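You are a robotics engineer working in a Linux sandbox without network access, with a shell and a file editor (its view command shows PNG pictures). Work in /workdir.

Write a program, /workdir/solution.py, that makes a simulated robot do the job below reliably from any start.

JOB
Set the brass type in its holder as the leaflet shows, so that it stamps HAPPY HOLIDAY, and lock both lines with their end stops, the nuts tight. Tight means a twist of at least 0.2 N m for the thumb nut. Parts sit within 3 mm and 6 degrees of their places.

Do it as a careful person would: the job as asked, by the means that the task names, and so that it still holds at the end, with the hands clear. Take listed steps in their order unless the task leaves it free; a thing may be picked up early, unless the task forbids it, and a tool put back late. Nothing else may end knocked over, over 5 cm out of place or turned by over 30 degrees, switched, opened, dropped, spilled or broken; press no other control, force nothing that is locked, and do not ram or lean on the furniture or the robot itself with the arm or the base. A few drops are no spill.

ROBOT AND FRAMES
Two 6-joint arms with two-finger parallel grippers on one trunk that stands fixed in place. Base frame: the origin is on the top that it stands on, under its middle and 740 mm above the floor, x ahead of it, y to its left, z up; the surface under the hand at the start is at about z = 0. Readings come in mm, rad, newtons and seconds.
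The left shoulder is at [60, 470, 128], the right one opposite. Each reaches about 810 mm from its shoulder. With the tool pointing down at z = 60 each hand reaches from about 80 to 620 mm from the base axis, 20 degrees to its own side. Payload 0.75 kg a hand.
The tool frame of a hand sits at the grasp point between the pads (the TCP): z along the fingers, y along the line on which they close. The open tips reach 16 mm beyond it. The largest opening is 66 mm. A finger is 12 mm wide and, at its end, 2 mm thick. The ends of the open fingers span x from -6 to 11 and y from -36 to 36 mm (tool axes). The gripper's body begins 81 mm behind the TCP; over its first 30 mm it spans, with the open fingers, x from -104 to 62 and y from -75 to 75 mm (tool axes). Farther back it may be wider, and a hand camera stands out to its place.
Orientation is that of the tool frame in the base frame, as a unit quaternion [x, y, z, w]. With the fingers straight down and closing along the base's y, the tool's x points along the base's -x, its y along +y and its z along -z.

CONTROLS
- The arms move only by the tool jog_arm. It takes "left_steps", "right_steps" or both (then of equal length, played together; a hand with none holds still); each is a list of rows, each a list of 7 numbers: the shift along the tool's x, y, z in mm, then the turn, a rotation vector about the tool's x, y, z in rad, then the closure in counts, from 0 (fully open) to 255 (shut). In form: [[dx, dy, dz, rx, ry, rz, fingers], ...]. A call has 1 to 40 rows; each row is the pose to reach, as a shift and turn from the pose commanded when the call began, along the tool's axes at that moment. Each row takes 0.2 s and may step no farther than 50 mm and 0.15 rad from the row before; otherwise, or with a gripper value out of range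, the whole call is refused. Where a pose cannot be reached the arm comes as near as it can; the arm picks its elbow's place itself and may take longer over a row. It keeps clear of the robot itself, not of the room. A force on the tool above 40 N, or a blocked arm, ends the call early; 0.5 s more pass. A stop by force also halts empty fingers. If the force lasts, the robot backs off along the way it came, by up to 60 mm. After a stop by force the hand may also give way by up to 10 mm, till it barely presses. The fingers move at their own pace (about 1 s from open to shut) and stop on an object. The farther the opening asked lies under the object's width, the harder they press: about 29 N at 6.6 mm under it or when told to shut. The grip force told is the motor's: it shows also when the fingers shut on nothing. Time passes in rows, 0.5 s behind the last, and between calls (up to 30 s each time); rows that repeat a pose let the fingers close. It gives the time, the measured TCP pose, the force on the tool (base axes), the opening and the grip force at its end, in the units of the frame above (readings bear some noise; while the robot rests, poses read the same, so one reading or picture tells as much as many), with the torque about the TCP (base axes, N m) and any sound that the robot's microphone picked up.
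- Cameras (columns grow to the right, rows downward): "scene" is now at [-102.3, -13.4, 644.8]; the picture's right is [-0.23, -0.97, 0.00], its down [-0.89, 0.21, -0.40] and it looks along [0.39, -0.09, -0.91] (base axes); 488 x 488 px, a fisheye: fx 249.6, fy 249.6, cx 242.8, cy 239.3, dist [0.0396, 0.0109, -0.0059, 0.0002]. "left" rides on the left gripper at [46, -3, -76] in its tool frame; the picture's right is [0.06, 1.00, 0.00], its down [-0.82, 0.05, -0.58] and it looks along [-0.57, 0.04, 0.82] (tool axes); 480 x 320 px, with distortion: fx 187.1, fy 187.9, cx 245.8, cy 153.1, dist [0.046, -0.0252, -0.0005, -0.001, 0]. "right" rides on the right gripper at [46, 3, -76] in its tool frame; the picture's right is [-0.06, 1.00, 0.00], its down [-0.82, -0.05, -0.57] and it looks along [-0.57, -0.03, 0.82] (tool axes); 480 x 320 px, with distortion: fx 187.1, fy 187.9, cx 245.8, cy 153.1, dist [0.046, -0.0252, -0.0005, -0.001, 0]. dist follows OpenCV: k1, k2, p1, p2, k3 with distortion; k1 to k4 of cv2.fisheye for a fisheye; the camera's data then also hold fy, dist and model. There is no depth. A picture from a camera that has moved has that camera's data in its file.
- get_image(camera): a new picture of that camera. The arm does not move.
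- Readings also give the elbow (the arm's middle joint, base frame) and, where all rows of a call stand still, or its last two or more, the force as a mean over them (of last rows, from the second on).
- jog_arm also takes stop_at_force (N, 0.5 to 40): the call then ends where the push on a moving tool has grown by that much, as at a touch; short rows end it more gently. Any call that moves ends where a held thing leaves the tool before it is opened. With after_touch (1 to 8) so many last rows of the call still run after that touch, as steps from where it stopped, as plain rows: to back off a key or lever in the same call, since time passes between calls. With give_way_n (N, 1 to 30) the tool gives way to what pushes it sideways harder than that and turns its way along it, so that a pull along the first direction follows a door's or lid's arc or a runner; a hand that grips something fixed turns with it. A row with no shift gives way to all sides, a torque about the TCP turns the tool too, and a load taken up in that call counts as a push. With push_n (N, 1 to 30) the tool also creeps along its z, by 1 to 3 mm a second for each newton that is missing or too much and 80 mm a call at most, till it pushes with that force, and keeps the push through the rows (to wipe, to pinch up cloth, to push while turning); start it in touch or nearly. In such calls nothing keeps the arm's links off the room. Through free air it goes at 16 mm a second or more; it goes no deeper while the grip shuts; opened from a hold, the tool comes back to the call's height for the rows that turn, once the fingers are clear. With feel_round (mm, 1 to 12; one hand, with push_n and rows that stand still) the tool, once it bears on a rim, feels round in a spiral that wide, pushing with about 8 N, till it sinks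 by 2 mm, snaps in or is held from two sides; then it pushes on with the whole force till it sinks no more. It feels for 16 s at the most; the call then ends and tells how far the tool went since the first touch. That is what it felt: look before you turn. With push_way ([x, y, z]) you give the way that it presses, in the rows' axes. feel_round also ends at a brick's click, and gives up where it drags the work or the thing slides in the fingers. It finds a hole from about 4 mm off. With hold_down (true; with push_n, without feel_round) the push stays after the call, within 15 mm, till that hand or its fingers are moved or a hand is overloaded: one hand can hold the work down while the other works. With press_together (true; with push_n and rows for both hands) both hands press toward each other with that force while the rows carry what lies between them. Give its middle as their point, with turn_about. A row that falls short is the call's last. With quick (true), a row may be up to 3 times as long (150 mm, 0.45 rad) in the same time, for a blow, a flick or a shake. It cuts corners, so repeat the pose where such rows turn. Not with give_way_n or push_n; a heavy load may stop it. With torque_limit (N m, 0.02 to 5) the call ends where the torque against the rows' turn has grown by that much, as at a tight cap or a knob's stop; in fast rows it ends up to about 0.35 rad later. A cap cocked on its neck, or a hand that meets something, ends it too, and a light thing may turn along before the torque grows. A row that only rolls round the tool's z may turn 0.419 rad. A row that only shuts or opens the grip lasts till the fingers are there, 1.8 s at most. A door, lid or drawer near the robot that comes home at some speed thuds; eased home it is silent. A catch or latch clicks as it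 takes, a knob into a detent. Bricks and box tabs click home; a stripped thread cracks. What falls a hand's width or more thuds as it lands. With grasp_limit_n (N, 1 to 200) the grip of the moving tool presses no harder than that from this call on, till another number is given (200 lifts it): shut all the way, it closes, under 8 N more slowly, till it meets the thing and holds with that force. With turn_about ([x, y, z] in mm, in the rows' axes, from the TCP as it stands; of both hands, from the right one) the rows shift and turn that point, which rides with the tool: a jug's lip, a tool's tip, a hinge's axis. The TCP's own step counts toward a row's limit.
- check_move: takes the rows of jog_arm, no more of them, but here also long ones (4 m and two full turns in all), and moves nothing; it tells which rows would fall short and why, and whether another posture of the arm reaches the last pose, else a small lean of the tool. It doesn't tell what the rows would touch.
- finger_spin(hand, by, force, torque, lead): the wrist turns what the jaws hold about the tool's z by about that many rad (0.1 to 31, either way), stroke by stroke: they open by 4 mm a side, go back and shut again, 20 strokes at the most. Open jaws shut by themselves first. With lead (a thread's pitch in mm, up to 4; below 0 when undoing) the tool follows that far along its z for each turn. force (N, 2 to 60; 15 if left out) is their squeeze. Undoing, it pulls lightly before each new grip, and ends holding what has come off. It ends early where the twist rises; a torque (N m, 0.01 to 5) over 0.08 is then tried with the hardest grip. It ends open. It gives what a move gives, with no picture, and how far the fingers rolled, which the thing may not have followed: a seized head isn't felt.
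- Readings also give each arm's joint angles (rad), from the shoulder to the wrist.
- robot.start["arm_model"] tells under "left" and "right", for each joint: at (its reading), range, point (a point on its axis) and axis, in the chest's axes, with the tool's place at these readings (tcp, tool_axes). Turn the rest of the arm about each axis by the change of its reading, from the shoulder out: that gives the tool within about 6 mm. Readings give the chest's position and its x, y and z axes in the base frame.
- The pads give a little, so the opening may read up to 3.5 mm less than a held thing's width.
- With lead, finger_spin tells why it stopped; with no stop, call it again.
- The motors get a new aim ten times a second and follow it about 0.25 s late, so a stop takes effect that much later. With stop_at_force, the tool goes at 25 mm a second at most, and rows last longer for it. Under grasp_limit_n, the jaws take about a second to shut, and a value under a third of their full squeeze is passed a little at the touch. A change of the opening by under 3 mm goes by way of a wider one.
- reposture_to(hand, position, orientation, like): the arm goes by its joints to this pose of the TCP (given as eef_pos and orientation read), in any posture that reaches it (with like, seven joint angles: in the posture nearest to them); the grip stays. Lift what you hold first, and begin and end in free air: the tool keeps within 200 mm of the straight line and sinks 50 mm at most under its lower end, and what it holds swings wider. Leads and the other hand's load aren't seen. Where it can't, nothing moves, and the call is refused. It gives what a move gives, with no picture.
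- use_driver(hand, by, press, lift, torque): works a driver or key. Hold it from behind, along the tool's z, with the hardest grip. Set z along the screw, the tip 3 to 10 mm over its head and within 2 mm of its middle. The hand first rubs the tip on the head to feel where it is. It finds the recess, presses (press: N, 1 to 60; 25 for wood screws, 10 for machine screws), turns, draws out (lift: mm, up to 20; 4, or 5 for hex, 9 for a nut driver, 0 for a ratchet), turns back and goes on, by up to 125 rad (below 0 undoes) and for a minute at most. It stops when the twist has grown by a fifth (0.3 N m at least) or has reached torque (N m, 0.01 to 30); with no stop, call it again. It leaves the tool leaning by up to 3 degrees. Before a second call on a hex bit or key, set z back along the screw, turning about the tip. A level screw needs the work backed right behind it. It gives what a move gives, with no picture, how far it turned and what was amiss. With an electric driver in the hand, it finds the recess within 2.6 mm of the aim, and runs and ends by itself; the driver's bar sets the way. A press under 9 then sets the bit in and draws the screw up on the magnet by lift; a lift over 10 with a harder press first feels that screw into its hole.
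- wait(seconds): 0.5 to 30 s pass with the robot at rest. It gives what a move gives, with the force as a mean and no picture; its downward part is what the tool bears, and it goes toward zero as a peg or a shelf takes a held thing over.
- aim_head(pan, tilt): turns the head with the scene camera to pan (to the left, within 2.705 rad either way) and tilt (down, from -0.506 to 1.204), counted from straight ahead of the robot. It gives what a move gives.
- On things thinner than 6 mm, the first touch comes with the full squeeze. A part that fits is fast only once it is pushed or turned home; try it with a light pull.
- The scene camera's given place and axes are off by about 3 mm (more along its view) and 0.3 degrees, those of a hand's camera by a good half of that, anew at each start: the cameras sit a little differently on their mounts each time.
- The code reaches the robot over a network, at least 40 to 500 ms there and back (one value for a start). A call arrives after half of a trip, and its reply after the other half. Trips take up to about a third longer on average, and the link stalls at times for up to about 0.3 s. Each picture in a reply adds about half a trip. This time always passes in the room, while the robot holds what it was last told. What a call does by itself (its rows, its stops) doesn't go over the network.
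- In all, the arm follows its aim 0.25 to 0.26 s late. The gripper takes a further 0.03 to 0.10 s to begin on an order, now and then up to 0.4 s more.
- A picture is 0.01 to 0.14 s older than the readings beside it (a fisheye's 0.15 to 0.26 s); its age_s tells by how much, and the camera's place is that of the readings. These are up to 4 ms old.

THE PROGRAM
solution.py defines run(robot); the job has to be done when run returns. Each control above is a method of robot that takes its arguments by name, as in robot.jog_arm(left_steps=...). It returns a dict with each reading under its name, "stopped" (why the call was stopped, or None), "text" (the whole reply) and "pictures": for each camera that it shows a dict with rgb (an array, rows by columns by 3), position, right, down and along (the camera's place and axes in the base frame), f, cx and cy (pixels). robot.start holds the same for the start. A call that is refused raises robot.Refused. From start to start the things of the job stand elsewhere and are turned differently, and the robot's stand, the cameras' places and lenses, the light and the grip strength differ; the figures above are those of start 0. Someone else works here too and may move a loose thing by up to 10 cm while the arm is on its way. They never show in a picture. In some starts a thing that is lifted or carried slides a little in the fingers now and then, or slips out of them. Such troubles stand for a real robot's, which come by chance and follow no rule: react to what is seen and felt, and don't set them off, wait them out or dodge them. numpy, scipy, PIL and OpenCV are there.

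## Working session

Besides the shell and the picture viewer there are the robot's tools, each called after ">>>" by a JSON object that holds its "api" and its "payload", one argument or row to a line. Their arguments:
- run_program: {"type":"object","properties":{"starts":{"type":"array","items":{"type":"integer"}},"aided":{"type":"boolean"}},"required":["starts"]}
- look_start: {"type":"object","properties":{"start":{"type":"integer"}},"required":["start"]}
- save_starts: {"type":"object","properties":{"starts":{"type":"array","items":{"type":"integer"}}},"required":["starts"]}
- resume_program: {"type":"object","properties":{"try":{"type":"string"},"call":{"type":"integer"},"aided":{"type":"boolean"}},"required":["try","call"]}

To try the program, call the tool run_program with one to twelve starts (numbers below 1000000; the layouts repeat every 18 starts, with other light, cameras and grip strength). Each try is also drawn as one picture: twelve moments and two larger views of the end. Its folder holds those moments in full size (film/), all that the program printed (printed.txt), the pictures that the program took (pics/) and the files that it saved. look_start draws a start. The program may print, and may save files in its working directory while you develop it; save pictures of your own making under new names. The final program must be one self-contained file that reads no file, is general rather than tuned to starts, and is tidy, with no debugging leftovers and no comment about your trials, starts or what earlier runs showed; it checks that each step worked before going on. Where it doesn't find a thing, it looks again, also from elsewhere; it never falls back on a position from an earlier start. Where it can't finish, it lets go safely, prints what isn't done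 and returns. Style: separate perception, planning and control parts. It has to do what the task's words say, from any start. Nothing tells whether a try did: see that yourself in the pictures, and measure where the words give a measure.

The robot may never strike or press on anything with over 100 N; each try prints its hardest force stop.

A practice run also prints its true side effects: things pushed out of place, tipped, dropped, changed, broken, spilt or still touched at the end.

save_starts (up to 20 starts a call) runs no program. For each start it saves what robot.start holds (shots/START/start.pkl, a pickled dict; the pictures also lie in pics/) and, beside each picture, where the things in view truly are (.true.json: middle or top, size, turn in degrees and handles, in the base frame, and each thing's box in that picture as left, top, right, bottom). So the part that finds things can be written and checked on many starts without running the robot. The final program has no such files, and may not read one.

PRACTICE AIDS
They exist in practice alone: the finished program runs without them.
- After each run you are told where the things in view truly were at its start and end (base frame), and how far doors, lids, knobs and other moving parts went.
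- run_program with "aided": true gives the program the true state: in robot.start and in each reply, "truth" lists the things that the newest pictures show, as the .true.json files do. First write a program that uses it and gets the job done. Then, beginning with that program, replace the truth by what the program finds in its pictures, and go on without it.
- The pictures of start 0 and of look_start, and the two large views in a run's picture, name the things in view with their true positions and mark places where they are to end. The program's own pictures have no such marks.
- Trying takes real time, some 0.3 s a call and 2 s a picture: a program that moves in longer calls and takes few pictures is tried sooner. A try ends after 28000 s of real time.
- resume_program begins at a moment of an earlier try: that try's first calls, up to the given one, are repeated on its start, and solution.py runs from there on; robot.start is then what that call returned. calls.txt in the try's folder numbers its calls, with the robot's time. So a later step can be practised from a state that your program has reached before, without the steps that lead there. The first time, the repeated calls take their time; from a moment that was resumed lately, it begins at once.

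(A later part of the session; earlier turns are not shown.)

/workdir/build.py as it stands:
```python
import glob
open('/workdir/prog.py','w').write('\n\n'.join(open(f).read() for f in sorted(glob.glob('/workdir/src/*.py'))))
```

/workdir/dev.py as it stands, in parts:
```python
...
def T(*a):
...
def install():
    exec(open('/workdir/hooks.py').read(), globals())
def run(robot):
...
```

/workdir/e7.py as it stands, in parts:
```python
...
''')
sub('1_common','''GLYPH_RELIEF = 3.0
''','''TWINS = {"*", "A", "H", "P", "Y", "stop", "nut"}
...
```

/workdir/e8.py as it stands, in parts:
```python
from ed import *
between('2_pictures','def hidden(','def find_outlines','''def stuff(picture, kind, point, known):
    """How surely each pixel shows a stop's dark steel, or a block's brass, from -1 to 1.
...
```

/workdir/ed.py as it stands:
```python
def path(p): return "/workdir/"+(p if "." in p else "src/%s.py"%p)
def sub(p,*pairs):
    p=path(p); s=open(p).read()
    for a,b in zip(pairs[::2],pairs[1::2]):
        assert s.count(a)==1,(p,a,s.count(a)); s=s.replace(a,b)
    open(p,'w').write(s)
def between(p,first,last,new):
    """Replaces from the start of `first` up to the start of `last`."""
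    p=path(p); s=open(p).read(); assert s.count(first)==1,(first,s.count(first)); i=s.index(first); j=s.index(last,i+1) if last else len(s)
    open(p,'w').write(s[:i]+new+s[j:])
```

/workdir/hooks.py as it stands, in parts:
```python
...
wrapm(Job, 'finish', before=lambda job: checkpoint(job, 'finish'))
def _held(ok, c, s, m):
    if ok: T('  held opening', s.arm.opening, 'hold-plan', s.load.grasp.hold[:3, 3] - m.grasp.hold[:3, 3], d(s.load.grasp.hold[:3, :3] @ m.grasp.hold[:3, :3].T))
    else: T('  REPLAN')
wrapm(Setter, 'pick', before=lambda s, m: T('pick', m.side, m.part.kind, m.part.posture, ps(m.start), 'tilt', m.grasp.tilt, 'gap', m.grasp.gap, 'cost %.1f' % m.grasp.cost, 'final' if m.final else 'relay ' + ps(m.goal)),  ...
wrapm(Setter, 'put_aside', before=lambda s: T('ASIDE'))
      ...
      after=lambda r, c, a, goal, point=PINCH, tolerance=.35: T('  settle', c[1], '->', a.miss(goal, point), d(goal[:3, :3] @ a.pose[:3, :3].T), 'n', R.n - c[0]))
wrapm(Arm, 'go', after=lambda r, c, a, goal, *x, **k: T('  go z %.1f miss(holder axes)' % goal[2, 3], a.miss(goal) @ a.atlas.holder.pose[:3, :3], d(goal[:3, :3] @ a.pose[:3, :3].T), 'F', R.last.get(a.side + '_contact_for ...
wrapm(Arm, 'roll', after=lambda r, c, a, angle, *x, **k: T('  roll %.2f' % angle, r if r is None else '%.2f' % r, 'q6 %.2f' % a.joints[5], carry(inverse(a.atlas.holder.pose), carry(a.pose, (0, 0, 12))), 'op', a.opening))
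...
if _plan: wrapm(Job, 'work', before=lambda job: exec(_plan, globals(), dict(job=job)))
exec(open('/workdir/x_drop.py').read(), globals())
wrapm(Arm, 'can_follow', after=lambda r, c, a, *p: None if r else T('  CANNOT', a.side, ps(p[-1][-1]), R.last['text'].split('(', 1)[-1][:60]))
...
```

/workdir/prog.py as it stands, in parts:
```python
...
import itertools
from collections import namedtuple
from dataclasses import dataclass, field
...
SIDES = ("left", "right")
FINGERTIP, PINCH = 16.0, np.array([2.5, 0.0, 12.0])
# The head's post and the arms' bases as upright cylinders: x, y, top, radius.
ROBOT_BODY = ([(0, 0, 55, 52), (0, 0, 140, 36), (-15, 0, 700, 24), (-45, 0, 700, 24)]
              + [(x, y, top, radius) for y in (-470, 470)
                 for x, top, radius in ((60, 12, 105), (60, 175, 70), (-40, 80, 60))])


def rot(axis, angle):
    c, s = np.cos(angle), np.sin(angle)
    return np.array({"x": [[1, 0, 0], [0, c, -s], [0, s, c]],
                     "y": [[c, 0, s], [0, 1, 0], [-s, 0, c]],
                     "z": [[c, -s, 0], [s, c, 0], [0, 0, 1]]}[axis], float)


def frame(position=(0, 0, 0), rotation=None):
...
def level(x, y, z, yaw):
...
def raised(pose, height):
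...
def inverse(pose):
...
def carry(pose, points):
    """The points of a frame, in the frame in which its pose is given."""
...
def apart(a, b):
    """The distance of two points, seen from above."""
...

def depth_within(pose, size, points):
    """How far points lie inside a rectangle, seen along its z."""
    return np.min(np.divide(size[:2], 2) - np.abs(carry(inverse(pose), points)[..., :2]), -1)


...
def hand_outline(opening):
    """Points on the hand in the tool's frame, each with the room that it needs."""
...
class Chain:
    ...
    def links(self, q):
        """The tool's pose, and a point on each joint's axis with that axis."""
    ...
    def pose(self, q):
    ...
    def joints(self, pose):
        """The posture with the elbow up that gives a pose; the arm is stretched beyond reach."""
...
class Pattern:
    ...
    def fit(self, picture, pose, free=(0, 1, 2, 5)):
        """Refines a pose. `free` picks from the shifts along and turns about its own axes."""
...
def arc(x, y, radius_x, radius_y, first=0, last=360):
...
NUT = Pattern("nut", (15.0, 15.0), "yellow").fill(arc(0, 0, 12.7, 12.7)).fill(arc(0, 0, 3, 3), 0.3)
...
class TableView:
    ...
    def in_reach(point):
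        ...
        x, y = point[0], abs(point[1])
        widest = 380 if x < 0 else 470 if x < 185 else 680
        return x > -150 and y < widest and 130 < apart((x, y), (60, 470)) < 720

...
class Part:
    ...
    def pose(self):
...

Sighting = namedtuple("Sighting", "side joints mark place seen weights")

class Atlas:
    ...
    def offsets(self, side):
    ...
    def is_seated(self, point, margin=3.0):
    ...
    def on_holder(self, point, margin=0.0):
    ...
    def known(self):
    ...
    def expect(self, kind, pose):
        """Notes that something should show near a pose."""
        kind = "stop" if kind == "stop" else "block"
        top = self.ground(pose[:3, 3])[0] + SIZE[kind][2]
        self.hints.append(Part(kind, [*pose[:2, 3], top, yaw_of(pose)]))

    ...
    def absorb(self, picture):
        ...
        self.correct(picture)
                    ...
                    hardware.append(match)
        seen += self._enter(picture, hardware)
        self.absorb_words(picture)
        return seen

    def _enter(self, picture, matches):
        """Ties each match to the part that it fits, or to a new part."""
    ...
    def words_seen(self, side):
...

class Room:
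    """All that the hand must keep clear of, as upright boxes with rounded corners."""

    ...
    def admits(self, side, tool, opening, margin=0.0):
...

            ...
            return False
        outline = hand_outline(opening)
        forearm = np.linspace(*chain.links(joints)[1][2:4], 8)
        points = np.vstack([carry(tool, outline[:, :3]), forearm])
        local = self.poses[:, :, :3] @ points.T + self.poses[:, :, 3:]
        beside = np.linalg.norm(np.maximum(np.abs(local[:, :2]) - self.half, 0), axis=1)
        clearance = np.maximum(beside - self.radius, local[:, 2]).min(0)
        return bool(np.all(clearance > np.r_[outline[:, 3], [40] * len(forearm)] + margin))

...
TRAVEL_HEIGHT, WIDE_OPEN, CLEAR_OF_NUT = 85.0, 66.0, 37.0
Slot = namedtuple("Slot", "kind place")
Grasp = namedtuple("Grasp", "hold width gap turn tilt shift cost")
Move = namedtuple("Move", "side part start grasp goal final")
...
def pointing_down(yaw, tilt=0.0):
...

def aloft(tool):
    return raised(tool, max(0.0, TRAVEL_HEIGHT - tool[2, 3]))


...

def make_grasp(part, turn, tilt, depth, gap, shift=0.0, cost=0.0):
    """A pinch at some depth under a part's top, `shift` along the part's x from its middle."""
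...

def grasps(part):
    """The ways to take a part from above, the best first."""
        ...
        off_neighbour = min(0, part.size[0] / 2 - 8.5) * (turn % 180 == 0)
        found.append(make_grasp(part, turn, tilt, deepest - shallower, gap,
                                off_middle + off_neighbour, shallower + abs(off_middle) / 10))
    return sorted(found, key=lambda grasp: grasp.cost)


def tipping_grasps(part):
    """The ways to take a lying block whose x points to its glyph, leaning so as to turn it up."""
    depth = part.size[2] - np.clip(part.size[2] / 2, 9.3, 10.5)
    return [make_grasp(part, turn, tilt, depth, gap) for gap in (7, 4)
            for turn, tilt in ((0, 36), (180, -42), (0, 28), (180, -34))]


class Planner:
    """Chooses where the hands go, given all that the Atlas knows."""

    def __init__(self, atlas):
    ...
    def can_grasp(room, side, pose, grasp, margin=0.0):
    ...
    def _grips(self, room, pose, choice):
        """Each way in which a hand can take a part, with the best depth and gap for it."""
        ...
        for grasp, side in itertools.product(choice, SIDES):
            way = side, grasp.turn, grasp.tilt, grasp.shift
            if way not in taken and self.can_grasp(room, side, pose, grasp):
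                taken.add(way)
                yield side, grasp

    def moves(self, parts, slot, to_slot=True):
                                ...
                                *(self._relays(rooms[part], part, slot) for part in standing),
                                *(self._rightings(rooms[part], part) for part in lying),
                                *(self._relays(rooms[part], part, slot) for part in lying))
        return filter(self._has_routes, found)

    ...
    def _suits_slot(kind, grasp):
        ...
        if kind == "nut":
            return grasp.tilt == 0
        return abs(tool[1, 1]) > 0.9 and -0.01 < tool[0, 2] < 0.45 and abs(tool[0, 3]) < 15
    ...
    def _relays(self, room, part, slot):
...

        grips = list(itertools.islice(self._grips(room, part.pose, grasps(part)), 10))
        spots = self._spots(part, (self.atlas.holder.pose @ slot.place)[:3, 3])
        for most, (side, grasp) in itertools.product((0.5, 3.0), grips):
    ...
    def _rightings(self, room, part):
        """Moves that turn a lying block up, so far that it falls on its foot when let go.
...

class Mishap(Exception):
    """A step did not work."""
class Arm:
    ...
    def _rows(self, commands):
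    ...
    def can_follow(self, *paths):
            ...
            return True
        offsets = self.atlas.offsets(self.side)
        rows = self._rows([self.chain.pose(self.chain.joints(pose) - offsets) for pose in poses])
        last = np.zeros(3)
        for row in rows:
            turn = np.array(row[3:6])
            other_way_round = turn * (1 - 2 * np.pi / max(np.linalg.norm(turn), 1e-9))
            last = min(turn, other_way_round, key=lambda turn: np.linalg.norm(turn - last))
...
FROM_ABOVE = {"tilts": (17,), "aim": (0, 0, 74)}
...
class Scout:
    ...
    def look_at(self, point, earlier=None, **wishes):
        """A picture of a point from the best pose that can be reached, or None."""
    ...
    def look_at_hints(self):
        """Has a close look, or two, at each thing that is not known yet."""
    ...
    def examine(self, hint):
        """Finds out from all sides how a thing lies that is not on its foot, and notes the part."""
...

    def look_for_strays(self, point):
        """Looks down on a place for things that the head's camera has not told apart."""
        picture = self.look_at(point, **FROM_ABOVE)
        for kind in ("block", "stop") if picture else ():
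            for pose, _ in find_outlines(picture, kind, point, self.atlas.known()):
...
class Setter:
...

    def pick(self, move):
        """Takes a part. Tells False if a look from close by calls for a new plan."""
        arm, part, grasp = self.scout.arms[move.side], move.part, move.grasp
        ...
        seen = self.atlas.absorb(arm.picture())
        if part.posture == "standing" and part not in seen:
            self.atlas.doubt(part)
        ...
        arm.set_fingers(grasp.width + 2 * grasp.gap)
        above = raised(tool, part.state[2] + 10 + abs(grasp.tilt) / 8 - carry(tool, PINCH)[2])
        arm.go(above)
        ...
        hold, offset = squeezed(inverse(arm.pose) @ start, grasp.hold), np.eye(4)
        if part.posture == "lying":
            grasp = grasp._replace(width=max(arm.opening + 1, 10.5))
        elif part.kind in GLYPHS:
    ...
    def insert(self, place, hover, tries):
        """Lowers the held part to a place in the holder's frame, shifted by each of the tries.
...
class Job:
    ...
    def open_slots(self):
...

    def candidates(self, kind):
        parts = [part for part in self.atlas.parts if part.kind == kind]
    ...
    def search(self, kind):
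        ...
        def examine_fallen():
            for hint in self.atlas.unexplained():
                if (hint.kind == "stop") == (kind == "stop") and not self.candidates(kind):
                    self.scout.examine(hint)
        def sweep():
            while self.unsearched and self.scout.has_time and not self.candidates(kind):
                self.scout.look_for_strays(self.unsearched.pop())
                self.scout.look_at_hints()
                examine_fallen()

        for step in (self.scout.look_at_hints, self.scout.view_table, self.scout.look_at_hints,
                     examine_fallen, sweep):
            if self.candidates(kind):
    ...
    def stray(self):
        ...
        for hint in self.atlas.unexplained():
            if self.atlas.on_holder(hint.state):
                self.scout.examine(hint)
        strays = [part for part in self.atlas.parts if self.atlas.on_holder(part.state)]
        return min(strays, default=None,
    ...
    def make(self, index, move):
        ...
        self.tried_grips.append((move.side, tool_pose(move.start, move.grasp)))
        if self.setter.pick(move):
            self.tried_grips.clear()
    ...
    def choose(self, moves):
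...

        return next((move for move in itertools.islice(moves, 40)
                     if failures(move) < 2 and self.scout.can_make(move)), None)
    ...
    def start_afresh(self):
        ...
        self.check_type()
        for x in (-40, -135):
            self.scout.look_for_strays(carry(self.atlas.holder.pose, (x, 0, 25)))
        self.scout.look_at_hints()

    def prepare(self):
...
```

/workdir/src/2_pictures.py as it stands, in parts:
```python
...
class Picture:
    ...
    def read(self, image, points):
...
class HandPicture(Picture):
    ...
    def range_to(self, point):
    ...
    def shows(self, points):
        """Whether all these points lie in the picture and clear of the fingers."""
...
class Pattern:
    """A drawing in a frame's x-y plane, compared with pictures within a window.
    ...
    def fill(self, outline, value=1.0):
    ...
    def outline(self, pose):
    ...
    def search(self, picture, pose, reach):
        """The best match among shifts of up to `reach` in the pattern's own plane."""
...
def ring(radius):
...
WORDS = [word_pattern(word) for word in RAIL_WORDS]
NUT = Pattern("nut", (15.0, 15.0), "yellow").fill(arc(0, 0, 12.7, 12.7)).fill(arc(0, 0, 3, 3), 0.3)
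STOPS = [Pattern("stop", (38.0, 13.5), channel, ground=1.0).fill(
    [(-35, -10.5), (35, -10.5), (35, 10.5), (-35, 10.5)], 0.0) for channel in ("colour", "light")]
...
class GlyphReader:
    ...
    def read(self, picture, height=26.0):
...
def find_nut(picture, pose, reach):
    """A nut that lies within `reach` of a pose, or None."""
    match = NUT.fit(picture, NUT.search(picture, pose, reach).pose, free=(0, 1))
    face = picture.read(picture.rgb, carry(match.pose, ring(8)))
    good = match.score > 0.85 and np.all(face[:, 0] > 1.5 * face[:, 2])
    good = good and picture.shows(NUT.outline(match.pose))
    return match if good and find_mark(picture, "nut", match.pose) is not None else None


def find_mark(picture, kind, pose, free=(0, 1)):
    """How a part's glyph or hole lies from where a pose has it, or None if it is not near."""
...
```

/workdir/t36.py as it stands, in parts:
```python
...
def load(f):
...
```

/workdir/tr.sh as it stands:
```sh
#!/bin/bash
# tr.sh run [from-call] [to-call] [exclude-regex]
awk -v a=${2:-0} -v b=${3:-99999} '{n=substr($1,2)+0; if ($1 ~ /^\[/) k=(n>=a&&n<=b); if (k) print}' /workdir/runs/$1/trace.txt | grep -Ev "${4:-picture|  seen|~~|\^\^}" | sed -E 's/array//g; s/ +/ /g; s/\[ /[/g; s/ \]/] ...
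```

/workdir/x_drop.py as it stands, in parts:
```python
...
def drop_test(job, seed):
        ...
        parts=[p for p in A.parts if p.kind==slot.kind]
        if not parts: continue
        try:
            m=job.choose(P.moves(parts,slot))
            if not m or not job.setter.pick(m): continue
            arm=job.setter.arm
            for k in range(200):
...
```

```bash
cd /workdir; n=$(grep -n "does not go" runs/019_start27/trace.txt | head -1 | cut -d: -f1); sed -n "$((n-42)),$((n+45))p" runs/019_start27/trace.txt | grep -v "picture" | sed -E 's/array//g; s/ +/ /g; s/\[ /[/g; s/ \]/]/g; s/miss\(holder axes\)/miss/' | cut -c1-170
```

```text
[475 1243s] go z 49.9 miss [-1.64 0.65 0.29] [0.17 -0. -0.1] F [-3.7, -4.9, -2.0] op 35.6
[476 1245s] settle [0.66 1.64 0.29] -> [-0.81 -1. -0.12] [-0.43 0.37 0.16] n 1
[477 1248s] go z 31.4 miss [-0.15 0.35 2.14] [0.16 -0.26 0.01] F [-3.2, -4.2, -2.0] op 35.6
[482 1257s] settle [0.35 0.15 2.14] -> [-0.57 0.03 1.23] [0.05 -0.18 0.04] n 5
[484 1259s] mark Y 0.98 (([-0.59, 0.53]), '0.0')
[484 1259s] held opening 21.0 hold-plan [0.28 0.32 -1.03] [0. 0.03 0.]
[488 1272s] seen parts 6 unexpl 0 words 11 off [0.09 0.39 -0.18 -1.1 -0.03 0.38] [1.55 0.53 -3.27] holder [372.22 70.45] -90.41
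[489 1276s] go z 31.5 miss [-1.47 -1.1 4.92] [0.52 -0.14 -0.05] F [1.5, 2.3, -2.4] op 21.0
[490 1278s] go z 23.5 miss [0.91 -0.7 -2.84] [-0.26 0.08 0.07] F [0.8, 2.7, 3.2] op 21.0
[495 1288s] seen Y parts 7 unexpl 0 words 11 off [0.09 0.39 -0.18 -1.1 -0.03 0.38] [1.55 0.53 -3.26] holder [372.22 70.46] -90.41
[495 1288s] === checkpoint 13 Y
[500 1300s] pick left Y standing [201.2 42.4 23.] yaw 60 tilt 0 gap 7 cost 0.0 final
[504 1312s] seen Y parts 7 unexpl 0 words 62 off [-0. 0.01 -0.19 -0.88 -0.9 0.77] [-0.1 -1.17 -1.68] holder [372.23 70.49] -90.41
[506 1317s] go z 45.1 miss [0.57 1.28 1.48] [-0.15 -0.32 -0.17] F [-0.9, 2.3, -1.8] op 36.0
[506 1317s] settle [1.27 -0.58 1.48] -> [1.27 -0.58 1.48] [-0.15 -0.32 -0.17] n 0
[507 1320s] go z 26.6 miss [1.26 -0.34 1.3] [-0.07 -0.07 0.32] F [-0.7, 1.9, -0.6] op 36.0
[509 1324s] settle [-0.35 -1.26 1.3] -> [-0.15 0.24 0.65] [0.35 -0.17 0.05] n 2
[511 1325s] mark Y 0.96 (([-0.52, 0.22]), '0.0')
[511 1325s] held opening 21.0 hold-plan [0.16 0.13 -0.55] [0. -0.45 0.]
[515 1337s] mark Y 0.96 (([-1.2 , -0.17]), '0.0')
[516 1340s] go z 46.5 miss [-0.64 1.32 0.15] [-0.13 -0.02 -0.16] F [-0.7, 1.4, -2.0] op 21.0
[522 1351s] settle [1.33 0.59 0.15] -> [-0.39 0.17 -0.44] [-0.41 0.54 -0.11] n 6
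[523 1354s] go z 35.5 miss [-0.52 -0.34 -5.97] [0.41 0.5 -0.21] F [-1.4, 1.8, 7.9] op 21.0
[524 1356s] go z 49.5 miss [0.52 0.11 -0.96] [0.12 -0.04 -0.19] F [0.4, -0.9, -0.6] op 21.0
[525 1356s] mark Y 0.96 (([-1.2 , -0.14]), '0.0')
[526 1358s] go z 46.5 miss [-0.64 -1.17 -1.26] [0.05 0.22 0.11] F [1.2, -0.1, -2.2] op 21.0
[532 1369s] settle [-1.21 0.66 -1.26] -> [-0.43 0.4 -0.73] [-0.78 0.69 -0.1] n 6
[533 1372s] go z 35.5 miss [-0.41 1.19 -5.76] [0.39 0.35 -0.22] F [-7.2, 6.9, 4.1] op 21.0
[534 1374s] go z 49.5 miss [-0.33 -0.01 0.35] [-0.08 0.08 -0.11] F [1.2, -1.7, -1.3] op 21.0
[535 1374s] mark Y 0.97 (([-1.25, -0.16]), '0.0')
[536 1377s] go z 46.5 miss [0.07 -0.01 0.75] [-0.16 0.06 0.05] F [-0.6, 1.1, -1.7] op 21.0
[536 1377s] settle [-0.02 -0.11 0.76] -> [-0.02 -0.11 0.76] [-0.16 0.06 0.05] n 0
[537 1380s] go z 35.5 miss [-0.73 -1.52 -5.56] [0.5 0.28 -0.11] F [-4.2, 4.2, 9.3] op 21.0
[538 1382s] go z 49.5 miss [-1.36 -0.52 -0.86] [0.02 0.19 0.1] F [1.0, -2.1, -0.8] op 21.0
[538 1382s] MISHAP Y does not go into its place
[538 1382s] === checkpoint afresh
[538 1382s] ASIDE
[541 1388s] seen parts 6 unexpl 0 words 62 off [-0. 0.01 -0.19 -0.88 -0.9 0.77] [-0.1 -1.17 -1.68] holder [372.23 70.49] -90.41
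[542 1393s] go z 31.9 miss [1.52 0.84 0.94] [-0.09 -0.01 0.04] F [-2.8, 4.5, -1.7] op 21.0
[543 1395s] go z 23.9 miss [-0.77 -0.47 -4.87] [0.4 0.34 -0.13] F [-1.7, 4.8, 8.3] op 21.0
[548 1403s] seen Y parts 7 unexpl 0 words 62 off [-0. 0.01 -0.19 -0.88 -0.9 0.77] [-0.1 -1.17 -1.67] holder [372.23 70.49] -90.41
[553 1417s] TABLE parts ENsnnsY unexplained []
[553 1417s] TRUTH []
[555 1427s] seen parts 7 unexpl 0 words 63 off [-0. 0.01 -0.19 -0.87 -0.9 0.77] [-0.1 -1.17 -1.67] holder [372.22 70.49] -90.41
[555 1427s] mark * 0.99 (([0.3 , 0.26]), '0.1')
[555 1427s] mark H 0.99 (([0.08, 0.22]), '0.2')
[555 1427s] mark A 1.00 (([0.37, 0.19]), '0.2')
[555 1427s] mark P 0.99 (([0.69, 0.2]), '0.4')
[555 1427s] mark H 0.99 (([0.69, 0.45]), '0.2')
[557 1432s] seen parts 7 unexpl 0 words 67 off [0. 0. -0.19 -0.88 -0.9 0.77] [-0.1 -1.16 -1.69] holder [372.21 70.52] -90.41
[557 1432s] mark P 0.99 (([0.52, 0.36]), '-0.0')
[557 1432s] mark Y 0.99 (([0.31, 0.23]), '0.2')
[557 1432s] mark * 1.00 (([-0.17, 0.27]), '0.2')
[557 1432s] mark O 0.99 (([0.57, 0.65]), '0.3')
[557 1432s] mark L 0.99 (([0.44, 0.53]), '0.0')
[557 1432s] mark I 0.99 (([0.56, 0.58]), '0.3')
[557 1432s] mark D 0.99 (([0.55, 0.51]), '0.2')
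[559 1437s] seen parts 7 unexpl 0 words 71 off [0. 0. -0.19 -0.88 -0.9 0.76] [-0.11 -1.18 -1.69] holder [372.2 70.52] -90.41
[559 1437s] mark A 0.99 (([0.84, 0.32]), '-0.1')
[561 1446s] seen parts 7 unexpl 0 words 75 off [-0. -0.01 -0.18 -0.87 -0.9 0.76] [-0.09 -1.2 -1.6] holder [372.2 70.57] -90.40
[561 1446s] blocks []
[561 1446s] blocks []
[564 1460s] seen parts 7 unexpl 0 words 78 off [0.01 -0.02 -0.16 -0.89 -0.9 0.78] [-0.08 -1.22 -1.65] holder [372.14 70.66] -90.40
[564 1460s] blocks []
[564 1460s] blocks []
[564 1460s] === checkpoint 13 Y
[564 1460s] pick left Y standing [260.4 158.8 23.] yaw -60 tilt 0 gap 7 cost 0.0 final
[566 1468s] seen Y parts 7 unexpl 0 words 78 off [0.01 -0.02 -0.16 -0.89 -0.9 0.78] [-0.08 -1.22 -1.64] holder [372.14 70.66] -90.40
[568 1474s] go z 45.1 miss [0.91 0.79 0.56] [-0.13 -0.01 0.1] F [-1.0, 1.2, -2.4] op 36.0
[568 1474s] settle [0.79 -0.91 0.56] -> [0.79 -0.91 0.56] [-0.13 -0.01 0.1] n 0
[569 1476s] go z 26.6 miss [0.61 0.48 -0.12] [-0.07 0.03 -0.07] F [-2.2, 4.0, -0.2] op 36.0
[569 1476s] settle [0.48 -0.61 -0.12] -> [0.48 -0.61 -0.12] [-0.07 0.03 -0.07] n 0
```

```bash
cd /workdir; for s in 18 19 20 22 24 25 26 27 28 29 31 32; do echo -n "$s: "; grep -E "inserted" runs/019_start$s/trace.txt | awk '{printf "%.1f ", $4}'; echo -n " | retries "; grep -c ASIDE runs/019_start$s/trace.txt; grep -E "tight" runs/019_start$s/trace.txt | grep -v MISHAP| awk '{printf "%s ", $4}'; echo; done; ls runs/019_start31; tail -20 runs/019_start22/printed.txt
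```

```text
18: -0.5 0.5 -0.1 0.1 0.1 -0.8 0.6 1.2 -1.4 -0.4 0.5 -0.2 -0.8 -0.8 -0.4 -0.3 0.3 0.7  | retries 0
True False True 
19: -1.2 -0.8 0.4 0.6 -0.3 1.4 -0.6 -1.5 -0.0 -0.6 1.5 -1.9 0.9 0.7 1.0 1.3 0.7 1.0  | retries 0
True True 
20: -0.8 -0.8 -0.6 -0.4 -0.0 0.5 1.8 -0.9 0.4 -0.8 0.0 0.4 0.2 1.5 0.0 0.2 1.1 1.3  | retries 0
True True 
22: -1.0 -0.2 -0.4 -0.3 -0.3 -0.3 -0.1 -0.1 0.4 -0.2 -0.1 -0.7 -0.4 -0.2 -0.8 -0.3 0.7 0.7  | retries 0
True True 
24: 0.5 -1.1 0.9 -0.4 -1.2 1.0  | retries 0

25: -0.6 1.0 0.1 -0.6 0.2 0.6 0.8 -0.5 0.4 -0.2 -0.1 -0.4 0.1 0.2 0.5 -0.4 1.7 1.4  | retries 0
True False True 
26: 0.2 -0.2 0.1 -0.3 -0.2 -0.2  | retries 0

27: -0.8 -0.4 0.3 -0.9 -0.4 0.6 0.4 -0.3 -0.3 -0.6 2.0 1.2 -0.2 -0.1 0.1 -0.1 0.8 1.4  | retries 1
True True 
28: 0.3 -0.2 0.1 0.1 0.1 -0.3 0.1 -0.2 -0.1 0.5 -0.9 0.0 0.5 0.9 -0.8 -0.1 2.3 1.2  | retries 0
False False True True 
29: -0.8 -0.6 0.2 0.2  | retries 0

31: -0.5 -0.3 -0.1 -0.3 -0.1 0.0 -0.2 0.5 -0.5 -0.1 -0.5 0.1 -0.5 0.1 -0.2 -0.3 0.6  | retries 0
False True 
32: -0.7 0.1 -0.3 0.1 0.5 -0.5 -0.9 -0.1 -0.1 0.2 -1.0 -0.6 -0.0 -0.4 -0.8 -0.7 -1.4 -0.1  | retries 0
True True 
calls.txt
ck_1046.pkl
ck_1092.pkl
ck_117.pkl
ck_1171.pkl
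ck_1180.pkl
ck_1185.pkl
ck_1205.pkl
ck_1228.pkl
ck_124.pkl
ck_1247.pkl
ck_1293.pkl
ck_150.pkl
ck_177.pkl
ck_204.pkl
ck_229.pkl
ck_251.pkl
ck_282.pkl
ck_304.pkl
ck_336.pkl
ck_364.pkl
ck_389.pkl
ck_420.pkl
ck_455.pkl
ck_480.pkl
ck_504.pkl
ck_549.pkl
ck_571.pkl
ck_595.pkl
ck_727.pkl
ck_732.pkl
ck_759.pkl
ck_782.pkl
ck_801.pkl
ck_847.pkl
ck_87.pkl
ck_893.pkl
ck_946.pkl
ck_996.pkl
film
film.png
pic_1003.pkl
pic_1010.pkl
pic_103.pkl
pic_1046.pkl
pic_1049.pkl
pic_105.pkl
pic_1056.pkl
pic_1092.pkl
pic_1095.pkl
pic_11.pkl
pic_1102.pkl
pic_117.pkl
pic_1178.pkl
pic_1180.pkl
pic_1185.pkl
pic_1192.pkl
pic_1199.pkl
pic_1205.pkl
pic_1212.pkl
pic_1219.pkl
pic_1228.pkl
pic_1231.pkl
pic_1238.pkl
pic_124.pkl
pic_1247.pkl
pic_1250.pkl
pic_1257.pkl
pic_129.pkl
pic_1293.pkl
pic_1296.pkl
pic_1300.pkl
pic_1302.pkl
pic_1304.pkl
pic_134.pkl
pic_136.pkl
pic_14.pkl
pic_150.pkl
pic_155.pkl
pic_161.pkl
pic_163.pkl
pic_17.pkl
pic_177.pkl
pic_181.pkl
pic_187.pkl
pic_190.pkl
pic_20.pkl
pic_204.pkl
pic_206.pkl
pic_215.pkl
pic_217.pkl
pic_22.pkl
pic_229.pkl
pic_234.pkl
pic_240.pkl
pic_244.pkl
pic_25.pkl
pic_251.pkl
pic_260.pkl
pic_267.pkl
pic_271.pkl
pic_28.pkl
pic_282.pkl
pic_287.pkl
pic_292.pkl
pic_295.pkl
pic_304.pkl
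pic_309.pkl
pic_318.pkl
pic_32.pkl
pic_322.pkl
pic_336.pkl
pic_340.pkl
pic_348.pkl
pic_35.pkl
pic_351.pkl
pic_364.pkl
pic_368.pkl
pic_373.pkl
pic_375.pkl
pic_38.pkl
pic_389.pkl
pic_397.pkl
pic_403.pkl
pic_406.pkl
pic_41.pkl
pic_420.pkl
pic_424.pkl
pic_43.pkl
pic_438.pkl
pic_441.pkl
pic_455.pkl
pic_458.pkl
pic_46.pkl
pic_464.pkl
pic_466.pkl
pic_480.pkl
pic_486.pkl
pic_493.pkl
pic_497.pkl
pic_50.pkl
pic_504.pkl
pic_513.pkl
pic_520.pkl
pic_524.pkl
pic_536.pkl
pic_54.pkl
pic_541.pkl
pic_545.pkl
pic_547.pkl
pic_549.pkl
pic_551.pkl
pic_557.pkl
pic_57.pkl
pic_571.pkl
pic_576.pkl
pic_583.pkl
pic_595.pkl
pic_600.pkl
pic_61.pkl
pic_612.pkl
pic_67.pkl
pic_70.pkl
pic_72.pkl
pic_727.pkl
pic_732.pkl
pic_739.pkl
pic_746.pkl
pic_749.pkl
pic_753.pkl
pic_759.pkl
pic_766.pkl
pic_77.pkl
pic_773.pkl
pic_782.pkl
pic_785.pkl
pic_792.pkl
pic_80.pkl
pic_801.pkl
pic_804.pkl
pic_811.pkl
pic_847.pkl
pic_850.pkl
pic_857.pkl
pic_87.pkl
pic_893.pkl
pic_896.pkl
pic_903.pkl
pic_93.pkl
pic_946.pkl
pic_953.pkl
pic_960.pkl
pic_996.pkl
pics
printed.txt
solution.py
start.pkl
table_1180.pkl
table_87.pkl
trace.txt
Both lines are set and locked.
calls 866 sim 2121 real 2556
```

```bash
cd /workdir; W=200 ./tr.sh 019_start32 99 108 "zzzz"; sed -n '100,108p' runs/019_start32/calls.txt | cut -c1-250; W=200 ./tr.sh 019_start32 132 146 "zzzz"; python3 - <<'EOF'
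import glob,pickle,dev
from dev import *
out=[]
for run in sorted(glob.glob('runs/019_*')):
    f=sorted(glob.glob(run+'/ck_*.pkl'),key=lambda f:int(f.split('_')[-1][:-4]))[-1]
    A=pickle.load(open(f,'rb')).atlas
    for side in SIDES:
        ch=A.chains[side]; tool=frame((60+125,ch.shoulder[1],22),pointing_down(0,np.radians(36)))
        out.append(ch.pose(ch.joints(tool)-A.offsets(side))[0,3]-185)
print(np.round(out,1), np.std(out))
EOF
```

```text
[99 356s] picture left [241.5 158.2 76.4] yaw 120
[99 356s] mark nut 0.93 (([-0.04, -0.05]), '0.0')
[99 356s] seen Y(stop)(nut) parts 20 unexpl 1 words 12 off [0.46 0.17 0.11 0.59 1.83 -3.39] [-0.98 -0.36 1.07] holder [367.35 27.18] -89.51
[99 356s] SURVEY parts **AADEHHILNOPPYYnnss unexplained [('block', ([332., -604.]))]
[99 356s] === checkpoint 0 *
[101 356s] pick left * standing [178. 388.4 23.] yaw -49 tilt 0 gap 7 cost 0.0 final
[104 361s] picture left [180.2 385.9 86.1] yaw 131
[104 361s] seen * parts 20 unexpl 1 words 12 off [0.46 0.14 0.14 0.6 1.81 -3.39] [-0.97 -0.36 1.09] holder [367.3 27.22] -89.51
[106 366s] go z 45.0 miss [0.17 0.93 0.97] [0.16 0.15 0.15] F [0.1, 0.7, -3.5] op 36.1
[106 366s] settle [0.93 -0.16 0.97] -> [0.93 -0.16 0.97] [0.16 0.15 0.15] n 0
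[107 367s] MISHAP the left arm stopped: out of reach
[107 367s] === checkpoint afresh
100 357.0 s check_move
101 357.2 s check_move
102 357.4 s check_move
103 360.9 s jog_arm
104 361.1 s get_image
105 363.1 s jog_arm
106 366.0 s jog_arm
107 367.4 s jog_arm
108 370.6 s jog_arm
[132 453s] picture left [411. 118.1 102.3] yaw -120
[132 453s] mark stop-set 0.15 None
[132 453s] seen L parts 20 unexpl 2 words 21 off [0.5 0.13 0.12 0.53 1.79 -3.32] [-1.07 -0.33 1.2] holder [367.45 27.01] -89.49
[132 453s] blocks []
[132 453s] EXAMINE [400.65 99.45 25. -1.56]
[134 453s] pick left * standing [178. 388.1 23.] yaw -49 tilt 0 gap 7 cost 0.0 final
[138 465s] picture left [179.2 387.5 84.9] yaw 131
[138 465s] seen * parts 20 unexpl 1 words 21 off [0.5 0.13 0.13 0.53 1.78 -3.33] [-1.07 -0.33 1.19] holder [367.45 27.] -89.49
[140 470s] go z 45.0 miss [-0.05 0.19 0.15] [0.13 0.18 -0.] F [-0.8, 0.4, -2.7] op 35.8
[140 470s] settle [0.19 0.05 0.15] -> [0.19 0.05 0.15] [0.13 0.18 -0.] n 0
[141 473s] go z 26.5 miss [0.43 0.56 -0.12] [0.01 0.06 0.1] F [-2.3, 1.5, -1.5] op 35.8
[141 473s] settle [0.56 -0.43 -0.12] -> [0.56 -0.43 -0.12] [0.01 0.06 0.1] n 0
[143 474s] picture left [178.3 387.3 26.6] yaw 131
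[143 474s] mark * 0.98 (([0.58, 0.12]), '0.0')
[143 474s] held opening 21.1 hold-plan [-0.78 0.07 0.31] [0. 0.13 0.]
[146 481s] picture left [391.2 40.4 55.2] yaw 90
[146 481s] mark * 0.98 (([-0.06, -0.11]), '0.0')
[ 1.6 -2.2 -4.   6.4 -7.4 -5.8 -3.3  6.2 -1.7  2.9 -0.1  2.8  0.7 -0.5 -3.8 -1.   2.   1.4  2.8  7.2  4.2 -4.4  5.5 -0.8] 3.916876108270704
```

```bash
cd /workdir; cat > /tmp/e.py <<'EOF'
import sys; sys.path.insert(0,'/workdir')
from ed import *
sub('1_common','''ROBOT_BODY = ([(0, 0, 55, 52), (0, 0, 140, 36), (-15, 0, 700, 24), (-45, 0, 700, 24)]
              + [(x, y, top, radius) for y in (-470, 470)
''','''ROBOT_BODY = ([(0, 0, 55, 52), (0, 0, 140, 36), (-15, 0, 700, 24), (-45, 0, 700, 24)]
              + [(x, y, top, radius) for y in (-470, 470)
''',
'''def depth_within(pose, size, points):''','''def from_arm_base(point):
    """How far a point is from the nearer arm's upright axis, and the direction away from that."""
    x, y = point[0] - 60, point[1] - np.copysign(470, point[1])
    return np.hypot(x, y), np.arctan2(y, x)


def is_beside_base(point):
    return from_arm_base(point)[0] < 170


def depth_within(pose, size, points):''')
sub('3_table','''130 < apart((x, y), (60, 470)) < 720''','''100 < from_arm_base(point)[0] < 720''')
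sub('5_plan','''        outline = hand_outline(opening)
        forearm = np.linspace(*chain.links(joints)[1][2:4], 8)
        points = np.vstack([carry(tool, outline[:, :3]), forearm])
''','''        outline = hand_outline(opening)
        hand = carry(tool, outline[:, :3])
        if apart(hand[outline[:, 2] > -50].T, chain.shoulder).min() < FINGERS_TO_BASE:
            return False
        forearm = np.linspace(*chain.links(joints)[1][2:4], 8)
        points = np.vstack([hand, forearm])
''',
'''class Room:''','''FINGERS_TO_BASE = 100.0  # the least that the robot keeps between them and their arm's axis


class Room:''',
'''"hold width gap turn tilt shift cost")''','''"hold width gap way cost rough")''',
'''def aloft(tool):
    return raised(tool, max(0.0, TRAVEL_HEIGHT - tool[2, 3]))
''','''def drawn_up(tool, height):
    """A hand goes straight up, but backs off along its own axis beside an arm's base."""
    if is_beside_base(tool[:3, 3]):
        return tool @ frame((0, 0, height / tool[2, 2]))
    return raised(tool, height)


def aloft(tool):
    return drawn_up(tool, max(0.0, TRAVEL_HEIGHT - tool[2, 3]))
''',
'''            way = side, grasp.turn, grasp.tilt, grasp.shift
            if way not in taken and self.can_grasp(room, side, pose, grasp):
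                taken.add(way)
''','''            if (side, grasp.way) not in taken and self.can_grasp(room, side, pose, grasp):
                taken.add((side, grasp.way))
''',
'''            return grasp.tilt == 0''','''            return grasp.way.tilt == 0''',
'''Grasp = namedtuple(''','''Way = namedtuple("Way", "turn tilt shift")
Grasp = namedtuple(''',
'''                                *(self._rightings(rooms[part], part) for part in lying),
''','''                                *(self._rightings(rooms[part], part) for part in lying
                                  if not is_beside_base(part.state)),
''',
'''        grips = list(itertools.islice(self._grips(room, part.pose, grasps(part)), 10))
''','''        reaching = is_beside_base(part.state) and part.kind != "stop"
        choice = reaching_grasps(part) if reaching else grasps(part)
        grips = list(itertools.islice(self._grips(room, part.pose, choice), 10))
''')
between('5_plan','def make_grasp(','def grasps(part):','''def make_grasp(part, turn, tilt, depth, gap, shift=(0.0, 0.0), cost=0.0):
    """A pinch at some depth under a part's top, shifted from its middle; angles in degrees.

    It is rough if it does not tell well how the part will lie between the fingers.
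    """
    pinch = PINCH * (part.kind != "nut", 1, 1)
    tool = frame((*shift, -depth), pointing_down(*np.radians([turn, tilt]))) @ frame(-pinch)
    width = part.size[0] if part.kind == "nut" else np.abs(tool[:2, 1]) @ part.size[:2]
    rough = part.posture == "lying" or (part.kind != "nut" and turn % 90 != 0)
    cost += abs(tilt) / 12 + 0.1 * (7 - gap) ** 2
    return Grasp(inverse(tool), width, gap, Way(turn, tilt, shift), cost, rough)


''')
sub('5_plan','''        found.append(make_grasp(part, turn, tilt, deepest - shallower, gap,
                                off_middle + off_neighbour, shallower + abs(off_middle) / 10))
    return sorted(found, key=lambda grasp: grasp.cost)
''','''        found.append(make_grasp(part, turn, tilt, deepest - shallower, gap,
                                (off_middle + off_neighbour, 0), shallower + abs(off_middle) / 10))
    return sorted(found, key=lambda grasp: grasp.cost)


def reaching_grasps(part):
    """The ways to take a part beside an arm's base, leaning toward that: squarely, else not."""
    outward = from_arm_base(part.state)[1] - part.state[3]
    turn, deepest = np.degrees(outward), min(8.5, part.size[2] - 6)
    ways = [(90 * round(turn / 90), tilt, 0) for tilt in (24, 36)]
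    ways += [(turn, tilt, short) for tilt in (36, 24, 12) for short in (0, 4, 8)]
    return [make_grasp(part, turn, tilt, deepest - shallower, gap,
                       tuple(rot("z", outward)[:2, 0] * short))
            for turn, tilt, short in ways for shallower in (0, 1.5, 3) for gap in (7, 4)]
''')
sub('6_arm','''        offsets = self.atlas.offsets(self.side)
        rows = self._rows([self.chain.pose(self.chain.joints(pose) - offsets) for pose in poses])
''','''        offsets = self.atlas.offsets(self.side)
        poses = [frame(rot("z", from_arm_base(pose[:3, 3])[1]) @ (-MOST_LEAD, 0, 0)) @ pose
                 if pose[2, 3] < 200 and from_arm_base(pose[:3, 3])[0] < 260 else pose
                 for pose in poses]
        rows = self._rows([self.chain.pose(self.chain.joints(pose) - offsets) for pose in poses])
''','''class Mishap(Exception):''','''MOST_LEAD = 5.0  # how much nearer to the arm's base than the hand its command may lie


class Mishap(Exception):''')
sub('7_job','''    def pick(self, move):
        """Takes a part. Tells False if a look from close by calls for a new plan."""''','''    def pick(self, move, must_see):
        """Takes a part. Tells False if a look from close by calls for a new plan."""''',
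'''        if part.posture == "standing" and part not in seen:''','''        if must_see and part.posture == "standing" and part not in seen:''',
'''        above = raised(tool, part.state[2] + 10 + abs(grasp.tilt) / 8 - carry(tool, PINCH)[2])''',
'''        above = drawn_up(tool, part.state[2] + 10 + abs(grasp.way.tilt) / 8 - carry(tool, PINCH)[2])''',
'''        if part.posture == "lying":
            grasp = grasp._replace(width''','''        if grasp.rough:
            grasp = grasp._replace(width''',
'''        if self.setter.pick(move):''','''        if self.setter.pick(move, must_see=len(self.tried_grips) % 3 != 0):''',
'itertools.islice(moves, 40)','itertools.islice(moves, 60)',
'''    def look_for_strays(self, point):
        """Looks down on a place for things that the head's camera has not told apart."""
        picture = self.look_at(point, **FROM_ABOVE)
        for kind in ("block", "stop") if picture else ():''','''    def look_for_strays(self, point, kinds):
        """Looks down on a place for blocks or stops that the head's camera has not told apart."""
        picture = kinds and self.look_at(point, **FROM_ABOVE)
        for kind in kinds if picture else ():''',
'''                self.scout.look_for_strays(self.unsearched.pop())''','''                self.scout.look_for_strays(self.unsearched.pop(), [rough_kind(kind)])''',
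'''                if (hint.kind == "stop") == (kind == "stop") and not self.candidates(kind):''','''                if hint.kind == rough_kind(kind) and not self.candidates(kind):''',
'''    def candidates(self, kind):''','''    def missing(self):
        """The rough kinds of the parts that are needed and not known."""
        needed = Counter(self.slots[index].kind for index in self.open_slots())
        lacking = needed - Counter(part.kind for part in self.atlas.parts)
        return sorted({rough_kind(kind) for kind in lacking})

    def candidates(self, kind):''',
'''            if self.atlas.on_holder(hint.state):
                self.scout.examine(hint)
''','''            if self.atlas.on_holder(hint.state) and hint.kind in self.missing():
                self.scout.examine(hint)
            elif self.atlas.on_holder(hint.state):
                self.atlas.hints.remove(hint)
''',
'''        for x in (-40, -135):
            self.scout.look_for_strays(carry(self.atlas.holder.pose, (x, 0, 25)))
        self.scout.look_at_hints()
''','''        self.scout.look_at_hints()
        for x in (-40, -135):
            self.scout.look_for_strays(carry(self.atlas.holder.pose, (x, 0, 25)), self.missing())
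        self.scout.look_at_hints()
''')
sub('1_common','from collections import namedtuple','from collections import Counter, namedtuple',
'''def rot(axis, angle):''','''def rough_kind(kind):
    """From afar, type and nuts are all blocks of brass."""
    return "stop" if kind == "stop" else "block"


def rot(axis, angle):''')
sub('4_atlas','''        kind = "stop" if kind == "stop" else "block"
''','''        kind = rough_kind(kind)
''','''                    continue
            else:
''','''                    continue
            elif picture.range_to(match.pose[:3, 3]) > SURE_RANGE and self.words_seen(picture.side):
                continue
            else:
''','''        seen += self._enter(picture, hardware)
''','''        seen += self._enter(picture, hardware)
        self.parts = [part for part in self.parts
                      if part.posture == "lying" or not self.is_seated(part.state[:3], 0)]
''','''Sighting = namedtuple(''','''SURE_RANGE = 190.0  # from farther off, a calibrated camera does not name new parts

Sighting = namedtuple(''')
sub('2_pictures','''    match = NUT.fit(picture, NUT.search(picture, pose, reach).pose, free=(0, 1))
    face = picture.read(picture.rgb, carry(match.pose, ring(8)))
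    good = match.score > 0.85 and np.all(face[:, 0] > 1.5 * face[:, 2])
    good = good and picture.shows(NUT.outline(match.pose))
    return match if good and find_mark(picture, "nut", match.pose) is not None else None
''','''    for pattern in NUTS:
        match = pattern.fit(picture, pattern.search(picture, pose, reach).pose, free=(0, 1))
        red, _, blue = picture.read(picture.rgb, carry(match.pose, ring(8))).T
        brass_or_glare = np.all((red > 1.5 * blue) | (red > 240))
        if (match.score > 0.85 and brass_or_glare and picture.shows(pattern.outline(match.pose))
                and find_mark(picture, "nut", match.pose) is not None):
            return match
    return None
''','''NUT = Pattern("nut", (15.0, 15.0), "yellow").fill(arc(0, 0, 12.7, 12.7)).fill(arc(0, 0, 3, 3), 0.3)
''','''NUTS = [Pattern("nut", (15.0, 15.0), channel).fill(arc(0, 0, 12.7, 12.7)).fill(arc(0, 0, 3, 3), 0.3)
        for channel in ("yellow", "light")]
''')
sub('hooks.py','def _held(ok, c, s, m):','def _held(ok, c, s, m, **k):',"before=lambda s, m: T('pick'","before=lambda s, m, **k: T('pick'","'tilt', m.grasp.tilt,","'way %.0f %.0f %.0f' % (m.grasp.way.turn, m.grasp.way.tilt, np.hypot(*m.grasp.way.shift)),")
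sub('x_drop.py','job.setter.pick(m)','job.setter.pick(m,True)')
EOF
python3 /tmp/e.py; python3 build.py; sed -i 's/grasp\.tilt/grasp.way.tilt/g' t24.py; grep -n "NUT\b\|\.tilt\|\.turn\|\.shift" src/*.py | grep -v "way\."; cat > t44.py <<'EOF'
import dev,pics
from dev import *
for c in (732,739,746,759,782,801,847,893,946,996,1046,1092):
    p=pics.load('019_start31',c); pose=level(74,-2,12,0); out=[]
    for pat in NUTS:
        m=pat.fit(p,pat.search(p,pose,15).pose,free=(0,1)); f=p.read(p.rgb,carry(m.pose,ring(8))); out.append((round(m.score,2),m.pose[:2,3].round(1),f.min(0).round(),f.max(0).round()))
    print(c,bool(find_nut(p,pose,15)),out)
EOF
python3 t44.py | sed 's/array//g; s/, dtype=float32//g; s/np.float64//g'
```

```text
src/5_plan.py:68:TRAVEL_HEIGHT, WIDE_OPEN, CLEAR_OF_NUT = 85.0, 66.0, 37.0
src/5_plan.py:254:        free = [room.admits(side, tool @ level(0, 0, 0, roll), CLEAR_OF_NUT) for roll in rolls]
src/7_job.py:342:            arm.set_fingers(CLEAR_OF_NUT)
src/7_job.py:347:                arm.set_fingers(CLEAR_OF_NUT)
732 True [((0.8), ([74.2, -2.3]), ([252., 254., 180.]), ([256., 257., 243.])), ((0.92), ([73.6, -2.3]), ([253., 255., 186.]), ([255., 257., 244.]))]
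739 True [((0.65), ([74.3, -2.3]), ([258., 258., 180.]), ([259., 259., 259.])), ((0.95), ([73.6, -1.8]), ([258., 257., 182.]), ([259., 259., 259.]))]
746 True [((0.97), ([74.8, -1.2]), ([132., 106.,  45.]), ([154., 126.,  53.])), ((0.82), ([74.5, -1. ]), ([133., 107.,  45.]), ([153., 126.,  53.]))]
759 False [((0.78), ([73.9, -2.5]), ([240., 242., 179.]), ([243., 244., 231.])), ((0.92), ([73.7, -2.2]), ([240., 242., 180.]), ([242., 244., 231.]))]
782 True [((0.78), ([74.5, -2. ]), ([250., 248., 185.]), ([252., 250., 236.])), ((0.94), ([73.9, -1.7]), ([250., 248., 189.]), ([252., 250., 236.]))]
801 True [((0.79), ([74. , -1.9]), ([258., 257., 181.]), ([259., 259., 243.])), ((0.94), ([73.6, -1.6]), ([258., 257., 185.]), ([259., 259., 244.]))]
847 True [((0.77), ([74.1, -1.9]), ([250., 248., 190.]), ([253., 251., 236.])), ((0.94), ([73.7, -1.6]), ([251., 248., 195.]), ([253., 250., 236.]))]
893 True [((0.75), ([74.3, -2. ]), ([258., 257., 202.]), ([259., 259., 245.])), ((0.95), ([73.8, -1.7]), ([258., 257., 206.]), ([259., 259., 245.]))]
946 False [((0.56), ([73.7, -2.3]), ([233., 235., 223.]), ([235., 237., 229.])), ((0.92), ([73.7, -2.1]), ([233., 235., 223.]), ([235., 237., 229.]))]
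996 True [((0.57), ([75.3, -2.3]), ([254., 255., 242.]), ([256., 258., 251.])), ((0.92), ([73.7, -2.2]), ([254., 256., 243.]), ([257., 258., 251.]))]
1046 True [((0.59), ([69.5, -7.4]), ([131., 125.,  85.]), ([259., 259., 251.])), ((0.93), ([74.1, -1.6]), ([258., 258., 246.]), ([259., 259., 253.]))]
1092 True [((0.61), ([74.1, -8.6]), ([130., 120.,  89.]), ([259., 259., 249.])), ((0.93), ([74. , -1.7]), ([258., 257., 244.]), ([259., 259., 253.]))]
```

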